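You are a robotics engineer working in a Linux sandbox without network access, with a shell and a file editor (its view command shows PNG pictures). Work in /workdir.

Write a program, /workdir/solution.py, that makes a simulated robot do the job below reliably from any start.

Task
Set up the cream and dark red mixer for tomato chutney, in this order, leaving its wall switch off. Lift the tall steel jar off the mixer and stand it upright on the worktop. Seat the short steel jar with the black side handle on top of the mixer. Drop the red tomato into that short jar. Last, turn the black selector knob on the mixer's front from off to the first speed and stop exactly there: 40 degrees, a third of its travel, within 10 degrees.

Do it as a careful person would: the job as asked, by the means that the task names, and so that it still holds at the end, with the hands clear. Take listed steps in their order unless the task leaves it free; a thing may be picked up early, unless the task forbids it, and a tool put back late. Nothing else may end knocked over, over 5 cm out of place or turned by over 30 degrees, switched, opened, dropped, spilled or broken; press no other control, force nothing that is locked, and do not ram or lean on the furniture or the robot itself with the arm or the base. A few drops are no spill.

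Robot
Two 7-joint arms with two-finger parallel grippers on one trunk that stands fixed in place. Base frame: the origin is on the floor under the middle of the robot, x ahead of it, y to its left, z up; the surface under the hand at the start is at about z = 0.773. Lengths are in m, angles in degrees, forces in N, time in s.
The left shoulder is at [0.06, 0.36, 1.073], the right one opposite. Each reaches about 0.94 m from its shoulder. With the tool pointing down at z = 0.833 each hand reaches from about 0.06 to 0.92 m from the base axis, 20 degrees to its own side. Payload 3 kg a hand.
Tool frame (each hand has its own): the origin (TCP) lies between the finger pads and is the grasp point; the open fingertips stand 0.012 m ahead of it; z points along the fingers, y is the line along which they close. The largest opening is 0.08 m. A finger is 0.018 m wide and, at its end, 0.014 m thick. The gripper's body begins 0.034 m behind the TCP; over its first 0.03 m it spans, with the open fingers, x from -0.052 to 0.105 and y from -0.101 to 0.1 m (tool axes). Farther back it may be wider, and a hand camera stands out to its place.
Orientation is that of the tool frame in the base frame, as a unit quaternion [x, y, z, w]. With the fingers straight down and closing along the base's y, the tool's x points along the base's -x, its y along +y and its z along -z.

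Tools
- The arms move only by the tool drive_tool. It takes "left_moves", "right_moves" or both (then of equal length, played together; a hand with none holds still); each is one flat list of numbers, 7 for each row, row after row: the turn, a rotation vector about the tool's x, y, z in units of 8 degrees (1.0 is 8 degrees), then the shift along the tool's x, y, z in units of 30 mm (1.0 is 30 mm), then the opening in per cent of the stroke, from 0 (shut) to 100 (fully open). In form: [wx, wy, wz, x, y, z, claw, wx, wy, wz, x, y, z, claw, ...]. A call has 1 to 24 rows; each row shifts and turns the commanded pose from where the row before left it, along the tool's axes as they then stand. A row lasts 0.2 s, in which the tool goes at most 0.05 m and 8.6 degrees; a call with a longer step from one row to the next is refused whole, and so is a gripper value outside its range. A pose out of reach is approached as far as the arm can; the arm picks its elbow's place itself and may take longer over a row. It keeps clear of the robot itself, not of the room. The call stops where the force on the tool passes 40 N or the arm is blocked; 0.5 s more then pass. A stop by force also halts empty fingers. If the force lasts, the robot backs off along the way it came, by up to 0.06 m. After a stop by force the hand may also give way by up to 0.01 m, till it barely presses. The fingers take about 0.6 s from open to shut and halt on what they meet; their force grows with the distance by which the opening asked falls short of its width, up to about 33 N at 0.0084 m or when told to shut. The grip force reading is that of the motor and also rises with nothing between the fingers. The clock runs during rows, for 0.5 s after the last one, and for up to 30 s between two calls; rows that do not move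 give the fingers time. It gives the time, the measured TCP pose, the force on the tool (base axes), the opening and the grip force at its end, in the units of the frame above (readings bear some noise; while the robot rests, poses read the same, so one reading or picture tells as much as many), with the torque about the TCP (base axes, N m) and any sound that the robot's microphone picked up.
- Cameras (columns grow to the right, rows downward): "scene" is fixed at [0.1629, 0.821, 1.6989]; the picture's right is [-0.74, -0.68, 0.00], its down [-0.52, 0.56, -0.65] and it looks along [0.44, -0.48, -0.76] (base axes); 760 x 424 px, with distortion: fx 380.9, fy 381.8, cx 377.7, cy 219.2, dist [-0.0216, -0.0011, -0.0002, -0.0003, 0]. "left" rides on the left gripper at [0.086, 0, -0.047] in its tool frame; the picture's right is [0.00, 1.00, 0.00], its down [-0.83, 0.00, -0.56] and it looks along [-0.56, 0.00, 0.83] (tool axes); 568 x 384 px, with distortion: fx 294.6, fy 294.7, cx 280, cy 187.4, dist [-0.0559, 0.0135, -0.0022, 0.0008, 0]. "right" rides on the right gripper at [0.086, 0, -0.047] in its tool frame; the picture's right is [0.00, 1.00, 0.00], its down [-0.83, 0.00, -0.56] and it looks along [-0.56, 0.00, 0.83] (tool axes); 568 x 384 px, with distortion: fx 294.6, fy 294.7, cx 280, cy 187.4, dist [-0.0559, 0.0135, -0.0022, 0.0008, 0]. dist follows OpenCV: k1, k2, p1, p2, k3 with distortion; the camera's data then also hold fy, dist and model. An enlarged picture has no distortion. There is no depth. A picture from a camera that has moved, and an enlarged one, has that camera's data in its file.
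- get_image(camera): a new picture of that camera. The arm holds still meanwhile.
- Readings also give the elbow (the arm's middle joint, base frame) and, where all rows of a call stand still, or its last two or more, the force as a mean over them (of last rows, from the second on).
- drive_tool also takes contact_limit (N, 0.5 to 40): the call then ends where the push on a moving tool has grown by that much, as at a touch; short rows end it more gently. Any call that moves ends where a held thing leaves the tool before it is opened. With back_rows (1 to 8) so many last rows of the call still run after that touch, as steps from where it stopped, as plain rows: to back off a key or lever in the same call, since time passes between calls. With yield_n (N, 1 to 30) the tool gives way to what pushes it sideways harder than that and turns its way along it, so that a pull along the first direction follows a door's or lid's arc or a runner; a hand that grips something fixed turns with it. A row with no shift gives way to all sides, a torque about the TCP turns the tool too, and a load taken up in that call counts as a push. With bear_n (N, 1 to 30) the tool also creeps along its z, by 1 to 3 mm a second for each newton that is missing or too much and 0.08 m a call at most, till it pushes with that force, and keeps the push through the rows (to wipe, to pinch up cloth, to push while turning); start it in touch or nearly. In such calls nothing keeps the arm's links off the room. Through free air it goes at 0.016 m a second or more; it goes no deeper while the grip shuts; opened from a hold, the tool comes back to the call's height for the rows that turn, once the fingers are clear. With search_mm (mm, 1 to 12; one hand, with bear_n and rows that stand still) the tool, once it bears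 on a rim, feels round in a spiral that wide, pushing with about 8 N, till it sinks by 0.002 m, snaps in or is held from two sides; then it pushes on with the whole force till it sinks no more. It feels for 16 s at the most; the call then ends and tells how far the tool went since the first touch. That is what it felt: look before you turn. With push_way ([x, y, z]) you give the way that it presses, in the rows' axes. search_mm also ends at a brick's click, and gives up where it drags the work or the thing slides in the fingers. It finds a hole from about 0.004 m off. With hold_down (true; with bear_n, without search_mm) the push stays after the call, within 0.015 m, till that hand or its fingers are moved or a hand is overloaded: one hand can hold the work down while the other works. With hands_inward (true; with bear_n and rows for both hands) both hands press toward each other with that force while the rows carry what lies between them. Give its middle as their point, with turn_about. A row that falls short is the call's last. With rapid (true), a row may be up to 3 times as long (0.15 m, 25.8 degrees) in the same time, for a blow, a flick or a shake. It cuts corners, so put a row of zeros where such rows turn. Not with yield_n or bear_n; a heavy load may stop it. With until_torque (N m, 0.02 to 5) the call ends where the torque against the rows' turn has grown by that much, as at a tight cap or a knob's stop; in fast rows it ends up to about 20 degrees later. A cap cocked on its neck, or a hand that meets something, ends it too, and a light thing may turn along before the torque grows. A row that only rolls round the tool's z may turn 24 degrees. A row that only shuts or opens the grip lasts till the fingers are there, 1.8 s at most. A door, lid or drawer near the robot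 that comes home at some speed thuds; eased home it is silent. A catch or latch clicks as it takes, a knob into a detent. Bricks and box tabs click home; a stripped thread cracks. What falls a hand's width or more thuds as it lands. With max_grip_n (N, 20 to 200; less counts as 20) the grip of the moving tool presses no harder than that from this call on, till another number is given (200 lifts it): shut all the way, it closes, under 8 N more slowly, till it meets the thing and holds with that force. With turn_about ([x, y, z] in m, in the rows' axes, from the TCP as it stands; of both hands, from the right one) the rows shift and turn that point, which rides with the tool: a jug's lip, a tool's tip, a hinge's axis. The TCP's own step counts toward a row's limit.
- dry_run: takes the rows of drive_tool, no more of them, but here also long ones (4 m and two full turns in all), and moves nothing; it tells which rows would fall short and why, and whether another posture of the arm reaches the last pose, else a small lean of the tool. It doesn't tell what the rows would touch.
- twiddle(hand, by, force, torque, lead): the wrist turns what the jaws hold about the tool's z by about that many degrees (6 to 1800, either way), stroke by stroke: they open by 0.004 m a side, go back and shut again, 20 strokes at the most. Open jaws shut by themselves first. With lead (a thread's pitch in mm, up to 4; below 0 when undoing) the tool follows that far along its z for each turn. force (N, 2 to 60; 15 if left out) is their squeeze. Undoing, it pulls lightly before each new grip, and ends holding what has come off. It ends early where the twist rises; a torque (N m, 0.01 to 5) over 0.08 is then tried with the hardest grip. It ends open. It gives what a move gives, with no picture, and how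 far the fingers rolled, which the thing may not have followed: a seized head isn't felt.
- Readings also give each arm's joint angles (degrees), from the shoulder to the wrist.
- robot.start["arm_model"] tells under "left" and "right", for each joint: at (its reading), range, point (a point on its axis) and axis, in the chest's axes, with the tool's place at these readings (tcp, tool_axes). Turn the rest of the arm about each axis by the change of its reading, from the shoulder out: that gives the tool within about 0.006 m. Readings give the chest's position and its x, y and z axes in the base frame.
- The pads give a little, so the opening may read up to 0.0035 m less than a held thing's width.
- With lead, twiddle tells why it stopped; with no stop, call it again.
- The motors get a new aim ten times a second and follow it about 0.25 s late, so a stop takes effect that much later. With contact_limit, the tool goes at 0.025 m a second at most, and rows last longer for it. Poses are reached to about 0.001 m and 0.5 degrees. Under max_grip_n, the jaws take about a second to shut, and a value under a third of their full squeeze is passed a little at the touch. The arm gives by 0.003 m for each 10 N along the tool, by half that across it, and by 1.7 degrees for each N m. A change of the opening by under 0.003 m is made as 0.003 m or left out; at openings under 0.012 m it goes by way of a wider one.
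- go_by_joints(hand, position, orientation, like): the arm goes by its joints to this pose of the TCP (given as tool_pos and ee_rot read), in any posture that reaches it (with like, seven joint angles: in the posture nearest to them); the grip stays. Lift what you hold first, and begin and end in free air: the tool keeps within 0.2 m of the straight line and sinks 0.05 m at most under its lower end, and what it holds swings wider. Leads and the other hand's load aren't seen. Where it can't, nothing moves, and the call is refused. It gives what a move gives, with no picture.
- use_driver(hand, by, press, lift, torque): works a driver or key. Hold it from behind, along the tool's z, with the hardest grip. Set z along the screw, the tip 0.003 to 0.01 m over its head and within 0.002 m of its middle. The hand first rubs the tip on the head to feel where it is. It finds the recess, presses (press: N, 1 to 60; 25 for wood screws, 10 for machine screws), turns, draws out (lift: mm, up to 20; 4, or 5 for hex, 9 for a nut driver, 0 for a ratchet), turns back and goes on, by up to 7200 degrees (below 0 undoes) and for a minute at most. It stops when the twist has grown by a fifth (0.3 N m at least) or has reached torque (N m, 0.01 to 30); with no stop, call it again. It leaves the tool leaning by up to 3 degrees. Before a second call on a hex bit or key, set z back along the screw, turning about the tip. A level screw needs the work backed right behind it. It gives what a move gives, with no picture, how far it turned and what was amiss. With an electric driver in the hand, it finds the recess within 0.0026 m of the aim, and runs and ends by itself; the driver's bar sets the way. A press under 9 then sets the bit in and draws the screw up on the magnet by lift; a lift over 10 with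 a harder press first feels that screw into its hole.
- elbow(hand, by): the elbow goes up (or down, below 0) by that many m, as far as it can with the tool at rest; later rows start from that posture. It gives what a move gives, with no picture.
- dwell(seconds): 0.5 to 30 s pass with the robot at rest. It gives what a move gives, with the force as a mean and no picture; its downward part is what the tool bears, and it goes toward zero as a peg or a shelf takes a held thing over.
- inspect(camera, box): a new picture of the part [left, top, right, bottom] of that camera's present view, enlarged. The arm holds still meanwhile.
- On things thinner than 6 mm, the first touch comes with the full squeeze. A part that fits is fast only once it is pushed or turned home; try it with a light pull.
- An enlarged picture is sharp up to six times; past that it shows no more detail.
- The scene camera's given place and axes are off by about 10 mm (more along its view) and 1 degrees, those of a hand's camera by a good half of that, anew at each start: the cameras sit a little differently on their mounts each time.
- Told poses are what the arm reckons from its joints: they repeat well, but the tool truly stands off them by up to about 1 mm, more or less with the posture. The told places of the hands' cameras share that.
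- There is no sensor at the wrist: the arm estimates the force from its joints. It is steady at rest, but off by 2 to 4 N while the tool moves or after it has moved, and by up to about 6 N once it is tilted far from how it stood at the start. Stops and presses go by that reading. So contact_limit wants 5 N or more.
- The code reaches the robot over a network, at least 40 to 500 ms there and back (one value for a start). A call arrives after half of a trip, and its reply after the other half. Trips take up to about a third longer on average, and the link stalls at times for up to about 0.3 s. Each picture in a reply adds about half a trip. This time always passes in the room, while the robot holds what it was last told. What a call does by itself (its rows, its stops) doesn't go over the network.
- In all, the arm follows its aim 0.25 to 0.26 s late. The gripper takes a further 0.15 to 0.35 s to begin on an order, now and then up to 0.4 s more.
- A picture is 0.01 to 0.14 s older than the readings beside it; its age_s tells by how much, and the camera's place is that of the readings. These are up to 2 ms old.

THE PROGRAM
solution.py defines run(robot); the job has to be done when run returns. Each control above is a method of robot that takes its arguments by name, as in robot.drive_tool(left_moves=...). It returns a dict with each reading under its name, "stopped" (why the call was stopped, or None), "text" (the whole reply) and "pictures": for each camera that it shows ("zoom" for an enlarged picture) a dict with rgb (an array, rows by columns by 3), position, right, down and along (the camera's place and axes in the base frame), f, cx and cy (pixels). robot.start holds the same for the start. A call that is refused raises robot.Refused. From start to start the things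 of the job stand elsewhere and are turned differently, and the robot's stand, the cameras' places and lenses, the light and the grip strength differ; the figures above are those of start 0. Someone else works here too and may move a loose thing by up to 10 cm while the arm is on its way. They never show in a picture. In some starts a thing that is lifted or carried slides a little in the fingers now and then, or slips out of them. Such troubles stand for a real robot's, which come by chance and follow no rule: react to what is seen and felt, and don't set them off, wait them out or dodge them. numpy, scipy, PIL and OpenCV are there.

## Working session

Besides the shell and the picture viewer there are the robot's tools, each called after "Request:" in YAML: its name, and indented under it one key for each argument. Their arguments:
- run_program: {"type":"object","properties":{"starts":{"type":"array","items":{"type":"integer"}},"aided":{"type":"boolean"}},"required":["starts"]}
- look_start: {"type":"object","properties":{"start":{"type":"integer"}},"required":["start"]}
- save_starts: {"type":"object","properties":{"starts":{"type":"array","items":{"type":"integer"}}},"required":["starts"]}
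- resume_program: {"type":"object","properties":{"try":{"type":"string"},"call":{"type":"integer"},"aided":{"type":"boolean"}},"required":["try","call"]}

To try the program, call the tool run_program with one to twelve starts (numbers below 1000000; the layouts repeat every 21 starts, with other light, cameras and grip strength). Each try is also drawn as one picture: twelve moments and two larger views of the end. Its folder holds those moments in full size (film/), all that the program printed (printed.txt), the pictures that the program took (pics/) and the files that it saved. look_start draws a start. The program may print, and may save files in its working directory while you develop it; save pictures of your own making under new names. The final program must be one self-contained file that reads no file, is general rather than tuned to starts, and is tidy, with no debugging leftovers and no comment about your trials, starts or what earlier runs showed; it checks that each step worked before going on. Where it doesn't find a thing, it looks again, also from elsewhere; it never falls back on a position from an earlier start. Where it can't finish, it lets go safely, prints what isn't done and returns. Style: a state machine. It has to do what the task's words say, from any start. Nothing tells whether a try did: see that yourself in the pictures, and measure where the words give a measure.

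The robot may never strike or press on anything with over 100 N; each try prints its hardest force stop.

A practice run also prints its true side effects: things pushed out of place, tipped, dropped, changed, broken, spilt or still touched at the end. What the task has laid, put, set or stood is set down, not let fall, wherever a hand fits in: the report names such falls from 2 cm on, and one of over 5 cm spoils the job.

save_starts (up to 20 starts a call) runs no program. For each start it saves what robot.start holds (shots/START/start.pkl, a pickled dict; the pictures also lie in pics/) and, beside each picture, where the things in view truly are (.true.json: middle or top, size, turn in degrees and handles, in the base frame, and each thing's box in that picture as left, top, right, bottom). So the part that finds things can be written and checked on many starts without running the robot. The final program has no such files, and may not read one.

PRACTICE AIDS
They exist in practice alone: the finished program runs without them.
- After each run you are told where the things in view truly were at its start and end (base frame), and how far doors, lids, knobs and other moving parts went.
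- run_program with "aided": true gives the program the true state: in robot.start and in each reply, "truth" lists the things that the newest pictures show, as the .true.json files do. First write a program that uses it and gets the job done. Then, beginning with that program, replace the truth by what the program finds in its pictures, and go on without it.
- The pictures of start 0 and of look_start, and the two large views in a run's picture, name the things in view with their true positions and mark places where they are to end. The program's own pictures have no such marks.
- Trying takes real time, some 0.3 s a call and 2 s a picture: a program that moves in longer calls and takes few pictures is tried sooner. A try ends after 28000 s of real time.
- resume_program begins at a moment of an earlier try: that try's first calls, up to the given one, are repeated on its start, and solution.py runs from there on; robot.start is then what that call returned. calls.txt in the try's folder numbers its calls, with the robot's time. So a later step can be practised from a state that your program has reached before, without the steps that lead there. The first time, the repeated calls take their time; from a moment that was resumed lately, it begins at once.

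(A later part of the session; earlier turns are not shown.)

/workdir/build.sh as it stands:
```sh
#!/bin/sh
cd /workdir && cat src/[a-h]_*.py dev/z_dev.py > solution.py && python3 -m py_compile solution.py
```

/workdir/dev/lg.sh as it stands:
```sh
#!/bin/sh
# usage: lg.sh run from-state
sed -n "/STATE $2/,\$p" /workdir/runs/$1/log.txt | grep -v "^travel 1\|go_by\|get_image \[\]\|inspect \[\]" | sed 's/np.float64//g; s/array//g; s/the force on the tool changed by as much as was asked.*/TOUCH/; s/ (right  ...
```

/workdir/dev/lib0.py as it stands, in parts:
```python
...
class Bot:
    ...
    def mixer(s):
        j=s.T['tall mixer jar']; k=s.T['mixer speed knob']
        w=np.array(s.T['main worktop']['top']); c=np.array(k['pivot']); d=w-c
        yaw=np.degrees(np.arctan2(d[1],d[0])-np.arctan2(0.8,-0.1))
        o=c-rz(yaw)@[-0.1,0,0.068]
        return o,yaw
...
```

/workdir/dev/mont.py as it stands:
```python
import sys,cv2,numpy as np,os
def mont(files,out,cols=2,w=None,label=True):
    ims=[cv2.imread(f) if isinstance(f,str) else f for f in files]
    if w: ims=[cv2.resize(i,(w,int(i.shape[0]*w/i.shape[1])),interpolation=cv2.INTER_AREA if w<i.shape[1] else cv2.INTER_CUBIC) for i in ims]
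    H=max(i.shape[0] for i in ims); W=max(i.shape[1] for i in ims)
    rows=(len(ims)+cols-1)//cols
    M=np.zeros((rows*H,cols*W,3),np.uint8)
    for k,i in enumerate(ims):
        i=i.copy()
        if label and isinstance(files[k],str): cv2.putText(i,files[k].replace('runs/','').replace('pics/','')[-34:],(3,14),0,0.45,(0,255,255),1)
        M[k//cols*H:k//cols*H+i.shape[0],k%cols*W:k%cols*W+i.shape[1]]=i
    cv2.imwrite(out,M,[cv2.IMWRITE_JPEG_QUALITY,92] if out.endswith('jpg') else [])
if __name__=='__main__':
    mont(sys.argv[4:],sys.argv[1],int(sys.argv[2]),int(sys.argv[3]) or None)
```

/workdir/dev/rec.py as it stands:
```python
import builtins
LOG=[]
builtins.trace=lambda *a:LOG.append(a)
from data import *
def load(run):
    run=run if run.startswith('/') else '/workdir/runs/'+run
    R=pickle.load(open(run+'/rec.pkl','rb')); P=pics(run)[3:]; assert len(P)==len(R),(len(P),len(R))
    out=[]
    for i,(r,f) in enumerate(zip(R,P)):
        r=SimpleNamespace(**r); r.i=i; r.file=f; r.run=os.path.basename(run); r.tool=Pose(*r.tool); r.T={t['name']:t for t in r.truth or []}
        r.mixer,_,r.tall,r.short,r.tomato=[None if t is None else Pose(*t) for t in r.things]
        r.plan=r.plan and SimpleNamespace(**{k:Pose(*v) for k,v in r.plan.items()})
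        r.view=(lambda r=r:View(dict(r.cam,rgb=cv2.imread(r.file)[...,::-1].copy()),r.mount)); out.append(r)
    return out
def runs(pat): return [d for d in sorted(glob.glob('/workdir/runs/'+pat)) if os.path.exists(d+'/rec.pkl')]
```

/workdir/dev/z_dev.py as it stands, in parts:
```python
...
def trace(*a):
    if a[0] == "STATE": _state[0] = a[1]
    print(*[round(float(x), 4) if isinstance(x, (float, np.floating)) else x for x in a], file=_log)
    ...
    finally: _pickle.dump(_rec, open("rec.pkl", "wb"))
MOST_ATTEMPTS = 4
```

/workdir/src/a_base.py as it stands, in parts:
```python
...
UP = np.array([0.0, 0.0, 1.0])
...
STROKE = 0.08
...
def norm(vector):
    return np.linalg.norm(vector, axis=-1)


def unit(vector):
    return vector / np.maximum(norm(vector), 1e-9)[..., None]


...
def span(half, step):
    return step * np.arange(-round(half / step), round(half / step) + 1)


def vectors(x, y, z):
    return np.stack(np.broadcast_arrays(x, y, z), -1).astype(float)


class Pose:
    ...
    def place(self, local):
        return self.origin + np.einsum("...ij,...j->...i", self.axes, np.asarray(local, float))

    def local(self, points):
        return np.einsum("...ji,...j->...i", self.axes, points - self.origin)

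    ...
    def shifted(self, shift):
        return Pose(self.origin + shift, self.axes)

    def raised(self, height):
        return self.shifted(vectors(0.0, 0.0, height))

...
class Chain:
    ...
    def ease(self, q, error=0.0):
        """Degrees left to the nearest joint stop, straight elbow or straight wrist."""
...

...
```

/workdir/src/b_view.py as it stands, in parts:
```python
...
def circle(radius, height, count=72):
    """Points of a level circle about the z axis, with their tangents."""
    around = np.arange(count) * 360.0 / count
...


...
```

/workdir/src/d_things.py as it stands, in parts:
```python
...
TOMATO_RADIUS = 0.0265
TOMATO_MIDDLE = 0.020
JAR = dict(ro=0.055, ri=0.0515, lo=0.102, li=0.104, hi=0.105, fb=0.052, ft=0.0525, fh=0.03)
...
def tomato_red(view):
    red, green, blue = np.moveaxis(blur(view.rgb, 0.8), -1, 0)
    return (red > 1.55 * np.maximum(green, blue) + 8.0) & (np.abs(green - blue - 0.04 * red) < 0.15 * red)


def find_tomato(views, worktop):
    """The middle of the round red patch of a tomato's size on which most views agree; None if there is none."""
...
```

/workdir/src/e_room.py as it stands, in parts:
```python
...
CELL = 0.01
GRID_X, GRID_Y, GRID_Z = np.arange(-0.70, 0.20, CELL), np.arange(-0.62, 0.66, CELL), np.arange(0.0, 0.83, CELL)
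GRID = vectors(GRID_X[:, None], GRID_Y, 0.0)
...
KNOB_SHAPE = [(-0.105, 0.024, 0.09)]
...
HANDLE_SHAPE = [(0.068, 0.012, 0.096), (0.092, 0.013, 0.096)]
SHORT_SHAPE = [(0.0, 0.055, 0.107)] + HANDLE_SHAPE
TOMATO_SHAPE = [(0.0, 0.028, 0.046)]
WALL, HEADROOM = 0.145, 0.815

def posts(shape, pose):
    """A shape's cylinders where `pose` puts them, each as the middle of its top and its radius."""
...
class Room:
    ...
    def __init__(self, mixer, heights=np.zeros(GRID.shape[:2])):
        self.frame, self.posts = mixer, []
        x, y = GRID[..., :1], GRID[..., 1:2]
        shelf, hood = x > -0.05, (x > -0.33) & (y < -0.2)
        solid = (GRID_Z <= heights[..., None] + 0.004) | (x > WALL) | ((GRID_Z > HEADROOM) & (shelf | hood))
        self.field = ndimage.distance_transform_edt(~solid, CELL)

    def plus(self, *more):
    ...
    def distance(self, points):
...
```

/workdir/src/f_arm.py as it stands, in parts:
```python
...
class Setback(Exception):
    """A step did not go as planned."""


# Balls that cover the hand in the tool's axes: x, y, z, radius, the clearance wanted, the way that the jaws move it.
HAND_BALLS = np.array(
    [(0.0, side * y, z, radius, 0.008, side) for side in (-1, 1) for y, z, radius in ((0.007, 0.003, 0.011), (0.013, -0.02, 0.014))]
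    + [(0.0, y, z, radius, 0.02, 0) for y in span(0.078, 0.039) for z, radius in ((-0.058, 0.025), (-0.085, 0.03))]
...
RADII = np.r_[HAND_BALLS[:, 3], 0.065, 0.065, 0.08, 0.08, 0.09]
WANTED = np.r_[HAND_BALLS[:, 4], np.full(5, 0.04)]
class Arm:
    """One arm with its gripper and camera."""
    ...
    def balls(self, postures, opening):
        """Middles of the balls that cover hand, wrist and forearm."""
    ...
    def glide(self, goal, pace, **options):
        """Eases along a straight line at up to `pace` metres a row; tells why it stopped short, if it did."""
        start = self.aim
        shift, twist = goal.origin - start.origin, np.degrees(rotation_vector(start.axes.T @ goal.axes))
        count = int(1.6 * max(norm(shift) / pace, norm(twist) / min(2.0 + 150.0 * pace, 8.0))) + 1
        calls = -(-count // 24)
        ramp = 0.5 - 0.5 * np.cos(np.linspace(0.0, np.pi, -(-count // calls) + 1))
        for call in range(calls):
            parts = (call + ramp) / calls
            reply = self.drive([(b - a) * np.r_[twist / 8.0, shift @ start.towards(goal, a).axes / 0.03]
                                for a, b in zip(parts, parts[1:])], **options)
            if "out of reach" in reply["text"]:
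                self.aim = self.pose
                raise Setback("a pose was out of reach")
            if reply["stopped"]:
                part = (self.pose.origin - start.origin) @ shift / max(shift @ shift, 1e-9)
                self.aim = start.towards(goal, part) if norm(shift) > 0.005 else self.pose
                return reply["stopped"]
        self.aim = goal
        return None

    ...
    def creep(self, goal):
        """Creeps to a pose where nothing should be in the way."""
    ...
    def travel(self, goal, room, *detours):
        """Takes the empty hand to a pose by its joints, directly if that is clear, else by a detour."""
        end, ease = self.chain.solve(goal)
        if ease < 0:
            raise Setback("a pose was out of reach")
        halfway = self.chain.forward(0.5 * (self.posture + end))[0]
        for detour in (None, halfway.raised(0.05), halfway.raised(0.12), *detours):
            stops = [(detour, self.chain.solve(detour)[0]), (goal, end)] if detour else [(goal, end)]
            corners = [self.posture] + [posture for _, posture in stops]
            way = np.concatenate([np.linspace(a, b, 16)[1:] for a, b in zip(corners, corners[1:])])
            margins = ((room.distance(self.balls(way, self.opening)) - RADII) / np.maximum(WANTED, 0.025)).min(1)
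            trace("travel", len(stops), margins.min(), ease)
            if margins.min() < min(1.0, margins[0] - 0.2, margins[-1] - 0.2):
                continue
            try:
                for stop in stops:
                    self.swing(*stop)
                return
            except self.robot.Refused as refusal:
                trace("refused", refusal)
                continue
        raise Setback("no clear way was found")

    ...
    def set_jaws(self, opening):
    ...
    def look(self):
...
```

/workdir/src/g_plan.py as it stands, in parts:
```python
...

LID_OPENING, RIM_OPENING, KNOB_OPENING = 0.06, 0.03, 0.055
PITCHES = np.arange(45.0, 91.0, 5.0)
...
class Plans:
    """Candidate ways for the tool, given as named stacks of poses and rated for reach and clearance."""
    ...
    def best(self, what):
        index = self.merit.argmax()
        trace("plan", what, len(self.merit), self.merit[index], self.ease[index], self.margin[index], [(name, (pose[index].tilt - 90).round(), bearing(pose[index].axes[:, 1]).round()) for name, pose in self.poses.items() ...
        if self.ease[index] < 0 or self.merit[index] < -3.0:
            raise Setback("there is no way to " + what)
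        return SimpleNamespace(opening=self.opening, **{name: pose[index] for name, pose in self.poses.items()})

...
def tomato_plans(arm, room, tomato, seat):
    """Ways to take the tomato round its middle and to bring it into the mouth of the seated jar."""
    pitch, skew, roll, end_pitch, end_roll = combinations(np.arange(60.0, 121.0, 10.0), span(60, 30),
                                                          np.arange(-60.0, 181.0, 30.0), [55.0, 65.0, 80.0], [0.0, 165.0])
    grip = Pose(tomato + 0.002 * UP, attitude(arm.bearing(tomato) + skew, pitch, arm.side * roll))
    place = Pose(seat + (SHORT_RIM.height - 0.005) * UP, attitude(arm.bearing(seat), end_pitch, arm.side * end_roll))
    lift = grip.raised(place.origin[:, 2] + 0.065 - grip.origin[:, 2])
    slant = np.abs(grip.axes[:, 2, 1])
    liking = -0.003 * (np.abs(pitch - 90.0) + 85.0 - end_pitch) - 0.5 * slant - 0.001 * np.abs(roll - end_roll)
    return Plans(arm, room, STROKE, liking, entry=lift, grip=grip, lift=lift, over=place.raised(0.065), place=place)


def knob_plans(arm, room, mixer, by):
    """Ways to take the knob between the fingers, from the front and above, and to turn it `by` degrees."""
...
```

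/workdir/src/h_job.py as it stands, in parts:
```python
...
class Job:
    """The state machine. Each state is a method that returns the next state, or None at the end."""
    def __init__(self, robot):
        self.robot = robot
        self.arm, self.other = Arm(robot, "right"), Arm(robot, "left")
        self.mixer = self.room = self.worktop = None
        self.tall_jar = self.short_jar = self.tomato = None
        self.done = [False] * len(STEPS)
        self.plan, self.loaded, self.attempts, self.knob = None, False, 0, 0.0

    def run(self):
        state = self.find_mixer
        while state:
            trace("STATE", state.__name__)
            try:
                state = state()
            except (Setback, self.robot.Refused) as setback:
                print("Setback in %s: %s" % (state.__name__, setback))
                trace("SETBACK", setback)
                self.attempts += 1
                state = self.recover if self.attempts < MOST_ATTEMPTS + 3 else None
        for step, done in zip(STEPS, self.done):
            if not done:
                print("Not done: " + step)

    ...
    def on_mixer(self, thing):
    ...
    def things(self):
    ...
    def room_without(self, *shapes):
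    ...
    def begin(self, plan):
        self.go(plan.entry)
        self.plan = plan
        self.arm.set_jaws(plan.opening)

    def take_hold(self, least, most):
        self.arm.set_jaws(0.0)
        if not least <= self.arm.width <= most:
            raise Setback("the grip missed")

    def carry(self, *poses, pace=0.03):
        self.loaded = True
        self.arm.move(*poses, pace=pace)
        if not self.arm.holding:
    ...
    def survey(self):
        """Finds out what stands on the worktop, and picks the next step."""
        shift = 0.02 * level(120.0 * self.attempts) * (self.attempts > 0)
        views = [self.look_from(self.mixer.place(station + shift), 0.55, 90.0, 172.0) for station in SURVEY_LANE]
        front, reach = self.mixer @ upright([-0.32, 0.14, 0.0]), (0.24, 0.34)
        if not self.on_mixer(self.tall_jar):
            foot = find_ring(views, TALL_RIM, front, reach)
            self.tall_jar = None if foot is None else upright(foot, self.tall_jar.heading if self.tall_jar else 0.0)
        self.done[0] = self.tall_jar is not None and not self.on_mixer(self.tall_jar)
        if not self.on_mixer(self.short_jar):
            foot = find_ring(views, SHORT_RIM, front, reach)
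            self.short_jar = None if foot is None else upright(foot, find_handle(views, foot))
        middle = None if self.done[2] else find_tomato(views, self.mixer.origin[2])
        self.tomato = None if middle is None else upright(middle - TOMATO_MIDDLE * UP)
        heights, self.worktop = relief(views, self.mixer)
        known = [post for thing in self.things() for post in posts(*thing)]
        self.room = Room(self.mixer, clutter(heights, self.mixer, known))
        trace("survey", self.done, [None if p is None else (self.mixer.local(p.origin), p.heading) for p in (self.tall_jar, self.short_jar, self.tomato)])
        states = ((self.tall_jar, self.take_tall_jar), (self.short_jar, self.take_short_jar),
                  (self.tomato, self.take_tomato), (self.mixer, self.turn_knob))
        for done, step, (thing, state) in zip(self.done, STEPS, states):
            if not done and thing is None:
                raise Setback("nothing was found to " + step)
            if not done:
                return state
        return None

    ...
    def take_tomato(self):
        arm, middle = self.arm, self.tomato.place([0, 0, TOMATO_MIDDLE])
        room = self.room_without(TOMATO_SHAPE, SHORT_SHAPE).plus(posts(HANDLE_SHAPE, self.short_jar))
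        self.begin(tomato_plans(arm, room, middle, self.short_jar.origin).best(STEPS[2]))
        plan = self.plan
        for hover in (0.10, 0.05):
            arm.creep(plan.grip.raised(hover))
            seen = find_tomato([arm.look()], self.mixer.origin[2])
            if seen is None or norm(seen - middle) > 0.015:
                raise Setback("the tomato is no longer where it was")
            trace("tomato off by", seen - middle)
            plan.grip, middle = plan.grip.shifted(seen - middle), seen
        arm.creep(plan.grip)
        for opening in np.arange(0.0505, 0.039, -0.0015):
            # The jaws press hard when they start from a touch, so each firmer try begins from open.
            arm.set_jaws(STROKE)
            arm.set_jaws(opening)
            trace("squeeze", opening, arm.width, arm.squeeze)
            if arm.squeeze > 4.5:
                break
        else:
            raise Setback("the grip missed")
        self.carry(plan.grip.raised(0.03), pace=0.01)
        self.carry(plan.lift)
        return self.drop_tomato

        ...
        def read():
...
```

View /workdir/runs/031_start9/film.png

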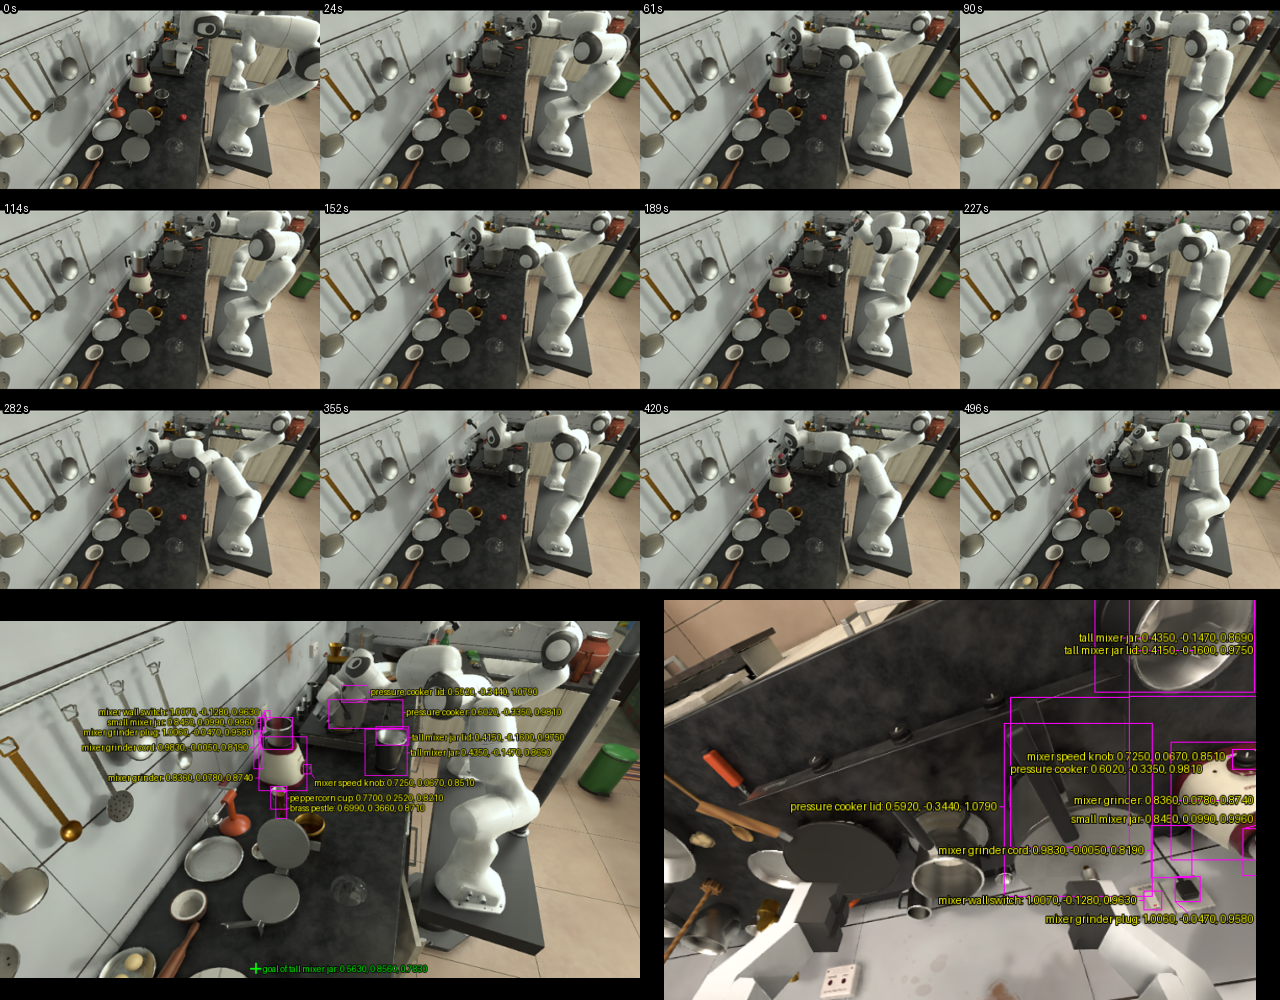

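```bash
cd /workdir && cat > dev/ed.py <<'EOF'
class F:
    def __init__(s,p): s.p='/workdir/src/'+p; s.s=open(s.p).read()
    def rep(s,a,b):
        assert s.s.count(a)==1,(a,s.s.count(a)); s.s=s.s.replace(a,b); open(s.p,'w').write(s.s); return s
    def between(s,a,z,b):
        assert s.s.count(a)==1,(a,s.s.count(a)); i=s.s.index(a); j=s.s.index(z,i); s.s=s.s[:i]+b+s.s[j:]; open(s.p,'w').write(s.s); return s
EOF
cd dev && python3 - <<'EOF'
from ed import F
F('d_things.py').rep('TOMATO_MIDDLE = 0.020','TOMATO_MIDDLE = 0.0185').rep('np.abs(green - blue - 0.04 * red) < 0.15 * red','np.abs(green - blue - 0.06 * red) < 0.17 * red')
F('g_plan.py').rep('tomato + 0.002 * UP','tomato + 0.003 * UP')
F('e_room.py').rep('WALL, HEADROOM = 0.145, 0.815','WALL, HEADROOM, POT_HEIGHT = 0.145, 0.815, 0.30').rep('''        shelf, hood = x > -0.05, (x > -0.33) & (y < -0.2)
        solid = (GRID_Z <= heights[..., None] + 0.004) | (x > WALL) | ((GRID_Z > HEADROOM) & (shelf | hood))
''','''        shelf, hood, hob = x > -0.05, (x > -0.33) & (y < -0.2), (x > -0.435) & (y < -0.235)
        solid = (GRID_Z <= heights[..., None] + 0.004) | (x > WALL)
        solid |= ((GRID_Z > HEADROOM) & (shelf | hood)) | ((GRID_Z < POT_HEIGHT) & hob)
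''')
F('f_arm.py').rep('''                return reply["stopped"]
''','''                false_alarm = "left the tool" in reply["stopped"] and self.holding
                return self.glide(goal, pace, **options) if false_alarm else reply["stopped"]
''').rep('(None, halfway.raised(0.05), halfway.raised(0.12), *detours)','(None, *map(halfway.raised, (0.05, -0.05, 0.12, -0.12)), *detours)')
F('h_job.py').between('''            seen = find_tomato([arm.look()]''','''        else:
            raise Setback("the grip missed")
        self.carry(plan.grip.raised(0.03), pace=0.01)
        self.carry(plan.lift)
        return self.drop''','''            view = arm.look()
            seen = find_tomato([view], self.mixer.origin[2])
            if seen is None or norm(seen - middle) > 0.015:
                raise Setback("the tomato is no longer where it was")
            ray = unit(seen - view.at)
            shift = np.cross(ray, np.cross(seen - middle, ray))
            trace("tomato off by", seen - middle, shift)
            plan.grip, middle = plan.grip.shifted(shift), middle + shift
        arm.creep(plan.grip)
        for opening in np.arange(0.0545, 0.040, -0.0008):
            # Jaws that meet firm resistance, or start from a touch, press hard; so each try begins from open.
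            arm.set_jaws(STROKE)
            arm.set_jaws(opening)
            trace("squeeze", opening, arm.width, arm.squeeze)
            if arm.squeeze > 3.0:
                break
''')
EOF
cd .. && ./build.sh && cat dev/t_plan.py | head -70; grep -h "^plan" runs/031_start*/log.txt | sed 's/np.float64//g' | grep -v "^plan stand\|seat the"
```

```text
import builtins
LOG=[]
builtins.trace=lambda *a:LOG.append(a)
from data import *
import time
def kitchen():
    h=np.zeros(GRID.shape[:2]); X,Y=GRID[...,0],GRID[...,1]
    def cyl(x,y,r,z): h[np.hypot(X-x,Y-y)<r+0.012]=np.maximum(h,z)[np.hypot(X-x,Y-y)<r+0.012]
    h[(Y<-0.18)&(X>-0.44)&(X<0)]=0.11
    cyl(-.05,.18,.027,.075); cyl(-.11,.3,.015,.175); cyl(-.22,.33,.054,.086); cyl(-.17,-.4,.1,.3); cyl(.07,.34,.05,.2); cyl(-.4,.5,.058,.04)
    for t in np.linspace(0,1,20): cyl(-.25-.16*t,-.36+.1*t,.012,.29); cyl(-.1-.19*t,.45,.01,.2)
    return h
def case(s,rng=None):
    st=pickle.load(open(f'/workdir/shots/{s}/start.pkl','rb')); o,yaw,sj,sy,tom=layout(s); m=upright(o,yaw)
    arm=Arm(SimpleNamespace(start=st),'left' if o[1]>-0.02 else 'right')
    base=Room(m,kitchen()).plus(posts(MIXER_SHAPE,m)); seat=m.place([0,0,SEAT_HEIGHT]); jar=upright(sj,sy); K=posts(KNOB_SHAPE,m)
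    TP=posts(TOMATO_SHAPE,upright(tom-0.02*UP)); SP=posts(SHORT_SHAPE,jar); seated=posts(SHORT_SHAPE[:1],upright(seat))
    def later(room): return [short_jar_plans(arm,room.plus(K,TP),jar,seat),tomato_plans(arm,room.plus(K),tom,seat),knob_plans(arm,room.plus(seated),m,40)]
    t=time.time(); L=later(base); t1=time.time()
    G=GRID[::3,::3].reshape(-1,3); G=G[(G[:,0]>-0.47)&(G[:,1]<0.4)&(G[:,1]>-0.3)]; r=base.plus(K,TP,SP); spots=m.place(G); spots=spots[r.distance(spots+0.1*UP)>0.085]
    LOG.clear(); end=m
    try:
        p=tall_jar_plans(arm,r,upright(seat,yaw),spots,L).best('tall'); end=p.place@p.grip.inverse()@upright(seat,yaw); t2=time.time()
        for P,n in zip(later(base.plus(posts(TALL_SHAPE,end))),('short','tom','knob')): P.best(n)
    except Setback as e: print(e); t2=t1
    print(s,arm.hand[0],m.local(end.origin)[:2].round(2),'t %.0f %.0f'%(t1-t,t2-t1),' | '.join('%s %.2f e%.0f m%.1f p%s'%(l[1],l[3],l[4],l[5],'/'.join('%d'%x[1] for x in l[6])) for l in LOG))
for s in (map(int,sys.argv[1:]) if sys.argv[1:] else range(21)): case(s)
plan drop the tomato into the short jar 1890 -0.4838 35.7375 0.4549 [('grip', (70.0), (-100.0)), ('place', (65.0), (-83.0))]
plan drop the tomato into the short jar 1890 -6.9147 17.8051 -0.7482 [('grip', (80.0), (-149.0)), ('place', (65.0), (-83.0))]
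plan drop the tomato into the short jar 1890 -6.7298 17.0125 -0.7357 [('grip', (80.0), (-149.0)), ('place', (65.0), (-83.0))]
plan drop the tomato into the short jar 1890 -6.4594 16.0173 -0.7169 [('grip', (80.0), (-149.0)), ('place', (65.0), (-83.0))]
plan drop the tomato into the short jar 1890 -0.1598 49.2906 1.0226 [('grip', (70.0), (120.0)), ('place', (80.0), (103.0))]
plan turn the knob to the first speed 63 -0.8634 14.2707 0.241 [('grip', (46.0), (86.0))]
plan drop the tomato into the short jar 1890 -0.3372 17.7431 1.0226 [('grip', (70.0), (-74.0)), ('place', (80.0), (-93.0))]
plan drop the tomato into the short jar 1890 -0.277 22.1295 1.0226 [('grip', (70.0), (-60.0)), ('place', (80.0), (-93.0))]
plan turn the knob to the first speed 63 -0.5496 12.4498 0.6424 [('grip', (44.0), (88.0))]
plan drop the tomato into the short jar 1890 -0.6044 15.5464 0.4956 [('grip', (80.0), (-150.0)), ('place', (80.0), (-106.0))]
plan turn the knob to the first speed 63 -0.7669 12.1496 0.3723 [('grip', (46.0), (85.0))]
plan drop the tomato into the short jar 1890 -0.2041 29.5912 0.9534 [('grip', (90.0), (92.0)), ('place', (65.0), (112.0))]
plan turn the knob to the first speed 63 -0.6012 10.3914 0.6311 [('grip', (52.0), (94.0))]
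plan drop the tomato into the short jar 1890 -0.2775 24.7829 0.9694 [('grip', (80.0), (-120.0)), ('place', (65.0), (-104.0))]
plan drop the tomato into the short jar 1890 -0.2784 24.6656 0.9698 [('grip', (80.0), (-120.0)), ('place', (65.0), (-104.0))]
plan drop the tomato into the short jar 1890 -0.2779 24.7434 0.9692 [('grip', (80.0), (-119.0)), ('place', (65.0), (-104.0))]
plan turn the knob to the first speed 63 -0.4861 14.9418 0.6424 [('grip', (44.0), (85.0))]
plan drop the tomato into the short jar 1890 -0.5552 9.7333 1.0502 [('grip', (60.0), (116.0)), ('place', (80.0), (100.0))]
plan drop the tomato into the short jar 1890 -0.7308 5.9167 1.0503 [('grip', (60.0), (113.0)), ('place', (80.0), (100.0))]
plan drop the tomato into the short jar 1890 -0.3424 18.0165 1.0502 [('grip', (60.0), (144.0)), ('place', (80.0), (100.0))]
plan turn the knob to the first speed 63 -1.3375 7.7321 0.0968 [('grip', (75.0), (87.0))]
plan drop the tomato into the short jar 1890 -1.2322 28.8219 -0.0044 [('grip', (60.0), (-99.0)), ('place', (65.0), (-96.0))]
plan drop the tomato into the short jar 1890 -0.8318 28.7682 0.1974 [('grip', (60.0), (-99.0)), ('place', (65.0), (-96.0))]
plan turn the knob to the first speed 63 -0.3808 14.9635 0.8797 [('grip', (60.0), (95.0))]
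```

```bash
cd /workdir && cat dev/data.py | head -20; cat > dev/replay.py <<'EOF'
import sys; sys.path.insert(0,'/workdir/dev')
from rec import *
def surveys(run):
    R=load(run); out=[]; i=0
    while i<len(R):
        if R[i].state=='survey':
            j=i
            while j<len(R) and R[j].state=='survey': j+=1
            out.append(R[i:j]); i=j
        else: i+=1
    return out
def job_after(run,k,hand=None):
    S=surveys(run)[k]; s=int(run.split('start')[1])%21
    st=pickle.load(open(f'/workdir/shots/{s}/start.pkl','rb')); J=Job(SimpleNamespace(start=st)); r=S[0]
    J.arm=Arm(J.robot,hand or r.hand); J.mixer,J.tall_jar,J.short_jar,J.tomato=r.mixer,r.tall,r.short,r.tomato
    J.done[1]=J.on_mixer(J.short_jar); V=iter([x.view() for x in S]); J.look_from=lambda *a,**k: next(V)
    try: J.survey()
    except Setback as e: print(e)
    return J
def why(P,room,J):
    i=P.merit.argmax(); m=(room.distance(P.balls[:,i])-RADII)/WANTED; k,b=np.unravel_index(m.argmin(),m.shape)
    return 'merit %.2f ease %.0f margin %.2f at %s+%d ball %d %s'%(P.merit[i],P.ease[i],m.min(),list(P.poses)[k//2],k%2,b,J.mixer.local(P.balls[k,i,b]).round(2))
def heightmap(J):
    h=(J.room.field<=0)[...,:60].sum(-1)*CELL
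    im=cv2.applyColorMap(np.clip(h/0.3*255,0,255).astype(np.uint8),cv2.COLORMAP_JET); im[~J.worktop]//=2
    im=cv2.resize(im,None,fx=4,fy=4,interpolation=cv2.INTER_NEAREST)
    for th in J.things():
        for top,r in posts(*th):
            l=J.mixer.local(top); cv2.circle(im,(int((l[1]-GRID_Y[0])*400+2),int((l[0]-GRID_X[0])*400+2)),int(r*400),(255,255,255))
    return im[::-1,::-1]
if __name__=='__main__':
    ims=[]
    for a in sys.argv[1:]:
        run,k,what=a.split(':'); J=job_after(run,int(k)); ims.append(heightmap(J))
        for hand in ('left','right'):
            arm=Arm(J.robot,hand)
            if what=='t': room=J.room_without(TOMATO_SHAPE,SHORT_SHAPE).plus(posts(HANDLE_SHAPE,J.short_jar)); P=tomato_plans(arm,room,J.tomato.place([0,0,TOMATO_MIDDLE]),J.short_jar.origin)
            else: room=J.room_without(KNOB_SHAPE,TOMATO_SHAPE); P=knob_plans(arm,room,J.mixer,40.)
            print(a,hand,why(P,room,J))
    while len(ims)%3: ims.append(0*ims[0])
    cv2.imwrite('/workdir/view/rel.jpg',np.vstack([np.hstack(ims[i:i+3]) for i in range(0,len(ims),3)]))
EOF
OMP_NUM_THREADS=1 python3 dev/replay.py 031_start0:3:t 031_start9:3:t 031_start2:-1:k 031_start5:-1:k 031_start8:-1:k 026_start4:-1:k
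```

```text
import sys,glob,json,os,pickle; sys.path.insert(0,'/workdir/dev')
from kin import layout
from mont import mont
for _f in sorted(glob.glob('/workdir/src/[a-z]_*.py')): exec(compile(open(_f).read(),_f,'exec'))
np.set_printoptions(precision=4,suppress=True,linewidth=200)
def pic(f):
    d=json.load(open(f[:-4]+'.json')); d['rgb']=cv2.imread(f)[...,::-1].copy(); return d
def pics(run): return sorted(glob.glob(run+'/pics/*.png'))
def startof(run): return int(run.rstrip('/').split('start')[-1])
SURVEYS=sorted(glob.glob('/workdir/runs/00[78]_*'))
def draw(view,sets,k=2):
    im=cv2.resize(np.clip(view.rgb,0,255).astype(np.uint8)[...,::-1],None,fx=k,fy=k,interpolation=cv2.INTER_CUBIC)
    for px,c in sets:
        for p in np.reshape(px,(-1,2)): cv2.circle(im,tuple(int(x) for x in np.round(((p+.5)*k-.5)*16)),20,c,-1,cv2.LINE_AA,4)
    return im
def tool_of(v,hand):
    T=v.told_axes.T@np.array([[0,1,0],[-1,0,0],[0,0,1.]])@turn([0,1,0],CAMERA_TILT)
    return Pose(v.told_at-T@({'left':[0.0859,-0.0005,-0.0475],'right':[0.0866,-0.0002,-0.0473]}[hand]),T)
031_start0:3:t left merit -8103.39 ease -90 margin 0.70 at grip+0 ball 21 [-0.37  0.42  0.25]
031_start0:3:t right merit -7.03 ease 17 margin -0.75 at grip+0 ball 21 [-0.36  0.31  0.21]
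031_start9:3:t left merit -1.23 ease 29 margin -0.00 at place+0 ball 0 [0.01 0.04 0.25]
031_start9:3:t right merit -4.26 ease 7 margin -0.48 at grip+0 ball 2 [-0.44  0.23  0.01]
nothing was found to drop the tomato into the short jar
031_start2:-1:k left merit -0.70 ease 11 margin 0.43 at turned+0 ball 21 [-0.29 -0.02  0.22]
031_start2:-1:k right merit -0.86 ease 14 margin 0.24 at turned+0 ball 20 [-0.28 -0.04  0.23]
nothing was found to drop the tomato into the short jar
031_start5:-1:k left merit -8106.67 ease -90 margin -0.50 at grip+0 ball 22 [-0.41  0.25  0.25]
031_start5:-1:k right merit -0.77 ease 12 margin 0.37 at grip+0 ball 14 [-0.12  0.04  0.12]
nothing was found to drop the tomato into the short jar
031_start8:-1:k left merit -187.77 ease 9 margin -2.09 at near+0 ball 13 [-0.22  0.1   0.15]
031_start8:-1:k right merit -1.36 ease 7 margin 0.10 at turned+0 ball 14 [-0.11 -0.04  0.12]
nothing was found to drop the tomato into the short jar
026_start4:-1:k left merit -30129.56 ease -90 margin -8.41 at turned+1 ball 2 [-0.27  0.15  0.06]
026_start4:-1:k right merit -1.13 ease 24 margin 0.02 at clear+0 ball 19 [-0.2  -0.18  0.29]
```

View /workdir/view/rel.jpg

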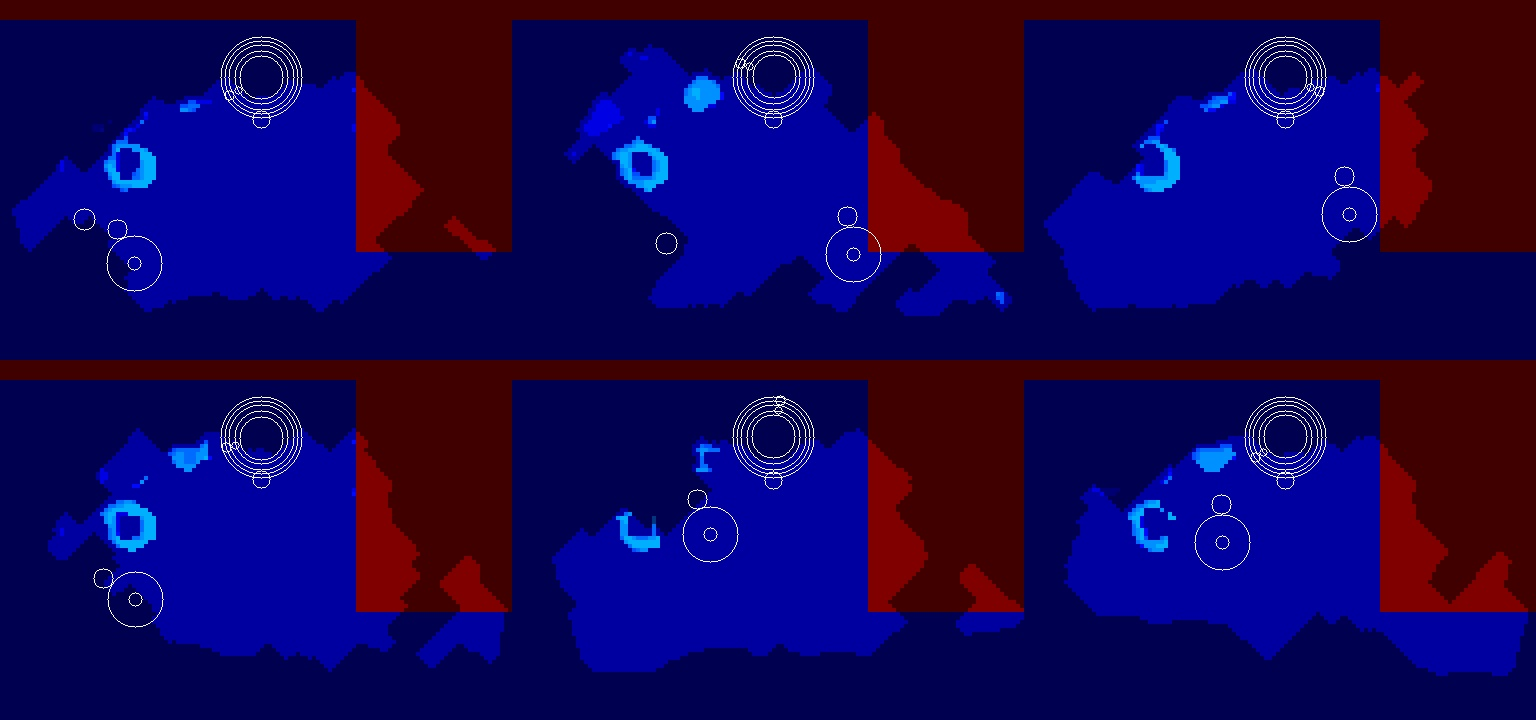

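```bash
cd /workdir/dev && python3 - <<'EOF'
from ed import F
F('e_room.py').rep('WALL, HEADROOM, POT_HEIGHT = 0.145, 0.815, 0.30\n','''
# Boxes in the mixer's axes that the arms keep out of, since the survey may miss what is thin, dark or overhead.
KEEP_OUT = {"wall": ((0.145, -1.0, -1.0), (1.0, 1.0, 1.0)),
            "shelf": ((-0.05, -1.0, 0.815), (1.0, 1.0, 1.0)),
            "hood": ((-0.33, -1.0, 0.815), (1.0, -0.2, 1.0)),
            "hob": ((-0.36, -1.0, -1.0), (1.0, -0.21, 0.09)),
            "pots": ((-0.435, -1.0, -1.0), (1.0, -0.295, 0.30)),
            "pot handles": ((-0.435, -1.0, 0.2), (-0.32, -0.235, 0.30)),
            "near utensils": ((-0.135, 0.275, -1.0), (1.0, 1.0, 0.19)),
            "far utensils": ((-0.30, 0.425, -1.0), (1.0, 1.0, 0.21))}
''').between('''        x, y = GRID[..., :1], GRID[..., 1:2]''','''        self.field =''','''        cells = vectors(GRID_X[:, None, None], GRID_Y[:, None], GRID_Z)
        solid = GRID_Z <= heights[..., None] + 0.004
        for low, high in KEEP_OUT.values():
            solid |= ((cells > low) & (cells < high)).all(-1)
''')
F('g_plan.py').rep('''np.arange(60.0, 121.0, 10.0), span(60, 30),''','''np.arange(50.0, 111.0, 10.0), span(90, 30),''')
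EOF
cd .. && ./build.sh && OMP_NUM_THREADS=1 python3 dev/replay.py 031_start0:3:t 031_start9:3:t 031_start5:-1:k 031_start8:-1:k 026_start4:-1:k | grep -v nothing; dev/lg.sh 031_start8 turn_knob 40 150 | grep drive | tail -7; python3 - <<'EOF'
import json,glob,numpy as np
seen={}
for f in glob.glob('/workdir/shots/*/pics/*.true.json')+glob.glob('/workdir/runs/031*/pics/*.true.json'):
    T=json.load(open(f)); T=T if isinstance(T,list) else T.get('things',T)
    for t in T: seen.setdefault(t['name'],0); seen[t['name']]+=1
print(seen)
EOF
```

```text
031_start0:3:t left merit -8103.59 ease -90 margin 0.41 at grip+0 ball 4 [-0.44  0.42  0.11]
031_start0:3:t right merit -13.94 ease 24 margin -1.05 at grip+0 ball 21 [-0.38  0.31  0.21]
031_start9:3:t left merit -1.26 ease 21 margin -0.00 at place+0 ball 0 [0.01 0.04 0.25]
031_start9:3:t right merit -1.40 ease 7 margin 0.22 at grip+0 ball 16 [-0.33  0.21  0.03]
031_start5:-1:k left merit -8106.67 ease -90 margin -0.50 at grip+0 ball 22 [-0.41  0.25  0.25]
031_start5:-1:k right merit -0.77 ease 12 margin 0.37 at grip+0 ball 14 [-0.12  0.04  0.12]
031_start8:-1:k left merit -187.77 ease 9 margin -2.09 at near+0 ball 13 [-0.22  0.1   0.15]
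031_start8:-1:k right merit -1.36 ease 7 margin 0.10 at turned+0 ball 14 [-0.11 -0.04  0.12]
026_start4:-1:k left merit -30129.56 ease -90 margin -8.41 at turned+1 ball 2 [-0.27  0.15  0.06]
026_start4:-1:k right merit -1.01 ease 24 margin 0.08 at grip+0 ball 20 [-0.26  0.05  0.24]
  drive r t 426.4 [0.6711, -0.2272, 0.8387] F [0.7, -1.2, -0.7] w 0.055 g 0.1 q [14, 29, -2, 121, -11, 16, 26] 
  drive r t 427.8 [0.6698, -0.2265, 0.8381] F [-2.4, -0.6, -1.3] w 0.0314 g 37.5 q [14, 29, -2, 121, -11, 16, 26] 
  drive r t 433.3 [0.67, -0.2262, 0.8386] F [0.7, -1.2, 0.4] w 0.0317 g 36.7 q [-46, 49, 55, 124, 14, 7, -13] ['heard: click']
  drive r t 434.8 [0.6713, -0.2266, 0.8387] F [4.2, -2.2, -0.6] w 0.0547 g 0.0 q [-45, 49, 54, 124, 14, 7, -12] 
  drive r t 437.5 [0.653, -0.263, 0.883] F [4.7, 0.0, -1.5] w 0.0547 g 0.1 q [-56, 43, 61, 129, 15, 12, -13] 
  drive r t 440.1 [0.6534, -0.263, 0.9134] F [4.2, -1.5, -0.4] w 0.0547 g 0.1 q [-59, 39, 65, 130, 16, 14, -12] 
  drive r t 442.8 [0.653, -0.2629, 1.0834] F [5.5, -2.3, -0.1] w 0.0547 g 0.0 q [-82, 24, 90, 125, 22, 34, -4] 
{'tall mixer jar': 63, 'small mixer jar': 63, 'mixer jar seat': 48, 'ripe tomato': 63, 'mixer speed knob': 63, 'puri press lid': 60, 'brass pestle': 36, 'brass mortar': 39, 'coconut scraper crank': 15, 'pressure cooker lid': 57, 'peeled chikoo': 18, 'tall mixer jar lid': 54, 'small steel bowl': 9, 'peppercorn cup': 3, 'pressure cooker': 48, 'coconut scraper': 3, 'main worktop': 60, 'mixer grinder': 18, 'kadhi ladle': 33, 'mixer grinder plug': 6, 'small mixer jar lid': 18, 'mixer wall switch': 3, 'flour sieve': 15, 'bhaji masher': 6}
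```

```bash
cd /workdir/dev && python3 - <<'EOF'
from ed import F
F('g_plan.py').rep('''np.arange(50.0, 111.0, 10.0), span(90, 30),''','''np.arange(60.0, 121.0, 10.0), span(60, 30),''')\
 .rep('LID_OPENING, RIM_OPENING, KNOB_OPENING = 0.06, 0.03, 0.055','LID_OPENING, RIM_OPENING, TOMATO_OPENING, KNOB_OPENING = 0.06, 0.03, 0.072, 0.055')\
 .rep('Plans(arm, room, STROKE,','Plans(arm, room, TOMATO_OPENING,').rep('raise Setback("there is no way to " + what)','raise Crowded("there is no way to " + what)')
F('f_arm.py').rep('''    """A step did not go as planned."""
''','''    """A step did not go as planned."""


class Crowded(Setback):
    """The arm has no room for a step."""
''')
F('h_job.py').rep('''            arm.set_jaws(STROKE)
            arm.set_jaws(opening)''','''            arm.set_jaws(plan.opening)
            arm.set_jaws(opening)''').rep('posts(HANDLE_SHAPE, self.short_jar)','posts(HANDLE_SHAPE[1:], self.short_jar)')\
 .rep('''                self.attempts += 1
''','''                self.attempts += 1
                self.crowded = self.crowded + 1 if isinstance(setback, Crowded) else 0
''').rep('''        self.plan, self.loaded, self.attempts, self.knob = None, False, 0, 0.0
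''','''        self.plan, self.loaded, self.knob = None, False, 0.0
        self.attempts = self.crowded = 0
''').rep('''        states = ((self.tall_jar''','''        if self.crowded >= 2 and self.done[0]:
            self.crowded = 0
            return self.take_tall_jar
        states = ((self.tall_jar''')
EOF
cd .. && sed -i 's/^MOST_ATTEMPTS = 4/MOST_ATTEMPTS = 6/' dev/z_dev.py && ./build.sh
cat > dev/sum.sh <<'EOF'
#!/bin/sh
for d in /workdir/runs/$1; do echo "$(basename $d): $(grep '^plan' $d/log.txt | sed 's/np.float64//g; s/plan \([a-z]*\) [a-z ]* [0-9]* /\1 /' | awk '{printf "%s %.1f e%.0f m%.1f; ", $1,$2,$3,$4}') | $(grep '^squeeze' $d/log.txt | awk '$4>0.5{printf "%.1f>%.1f/%.1f ", 1000*$2,1000*$3,$4}') | $(grep 'jar down' $d/log.txt | awk '{printf "%s %.1f ", $1, 1000*$4}')"; done
EOF
chmod +x dev/sum.sh
```

```text
(no output)
```

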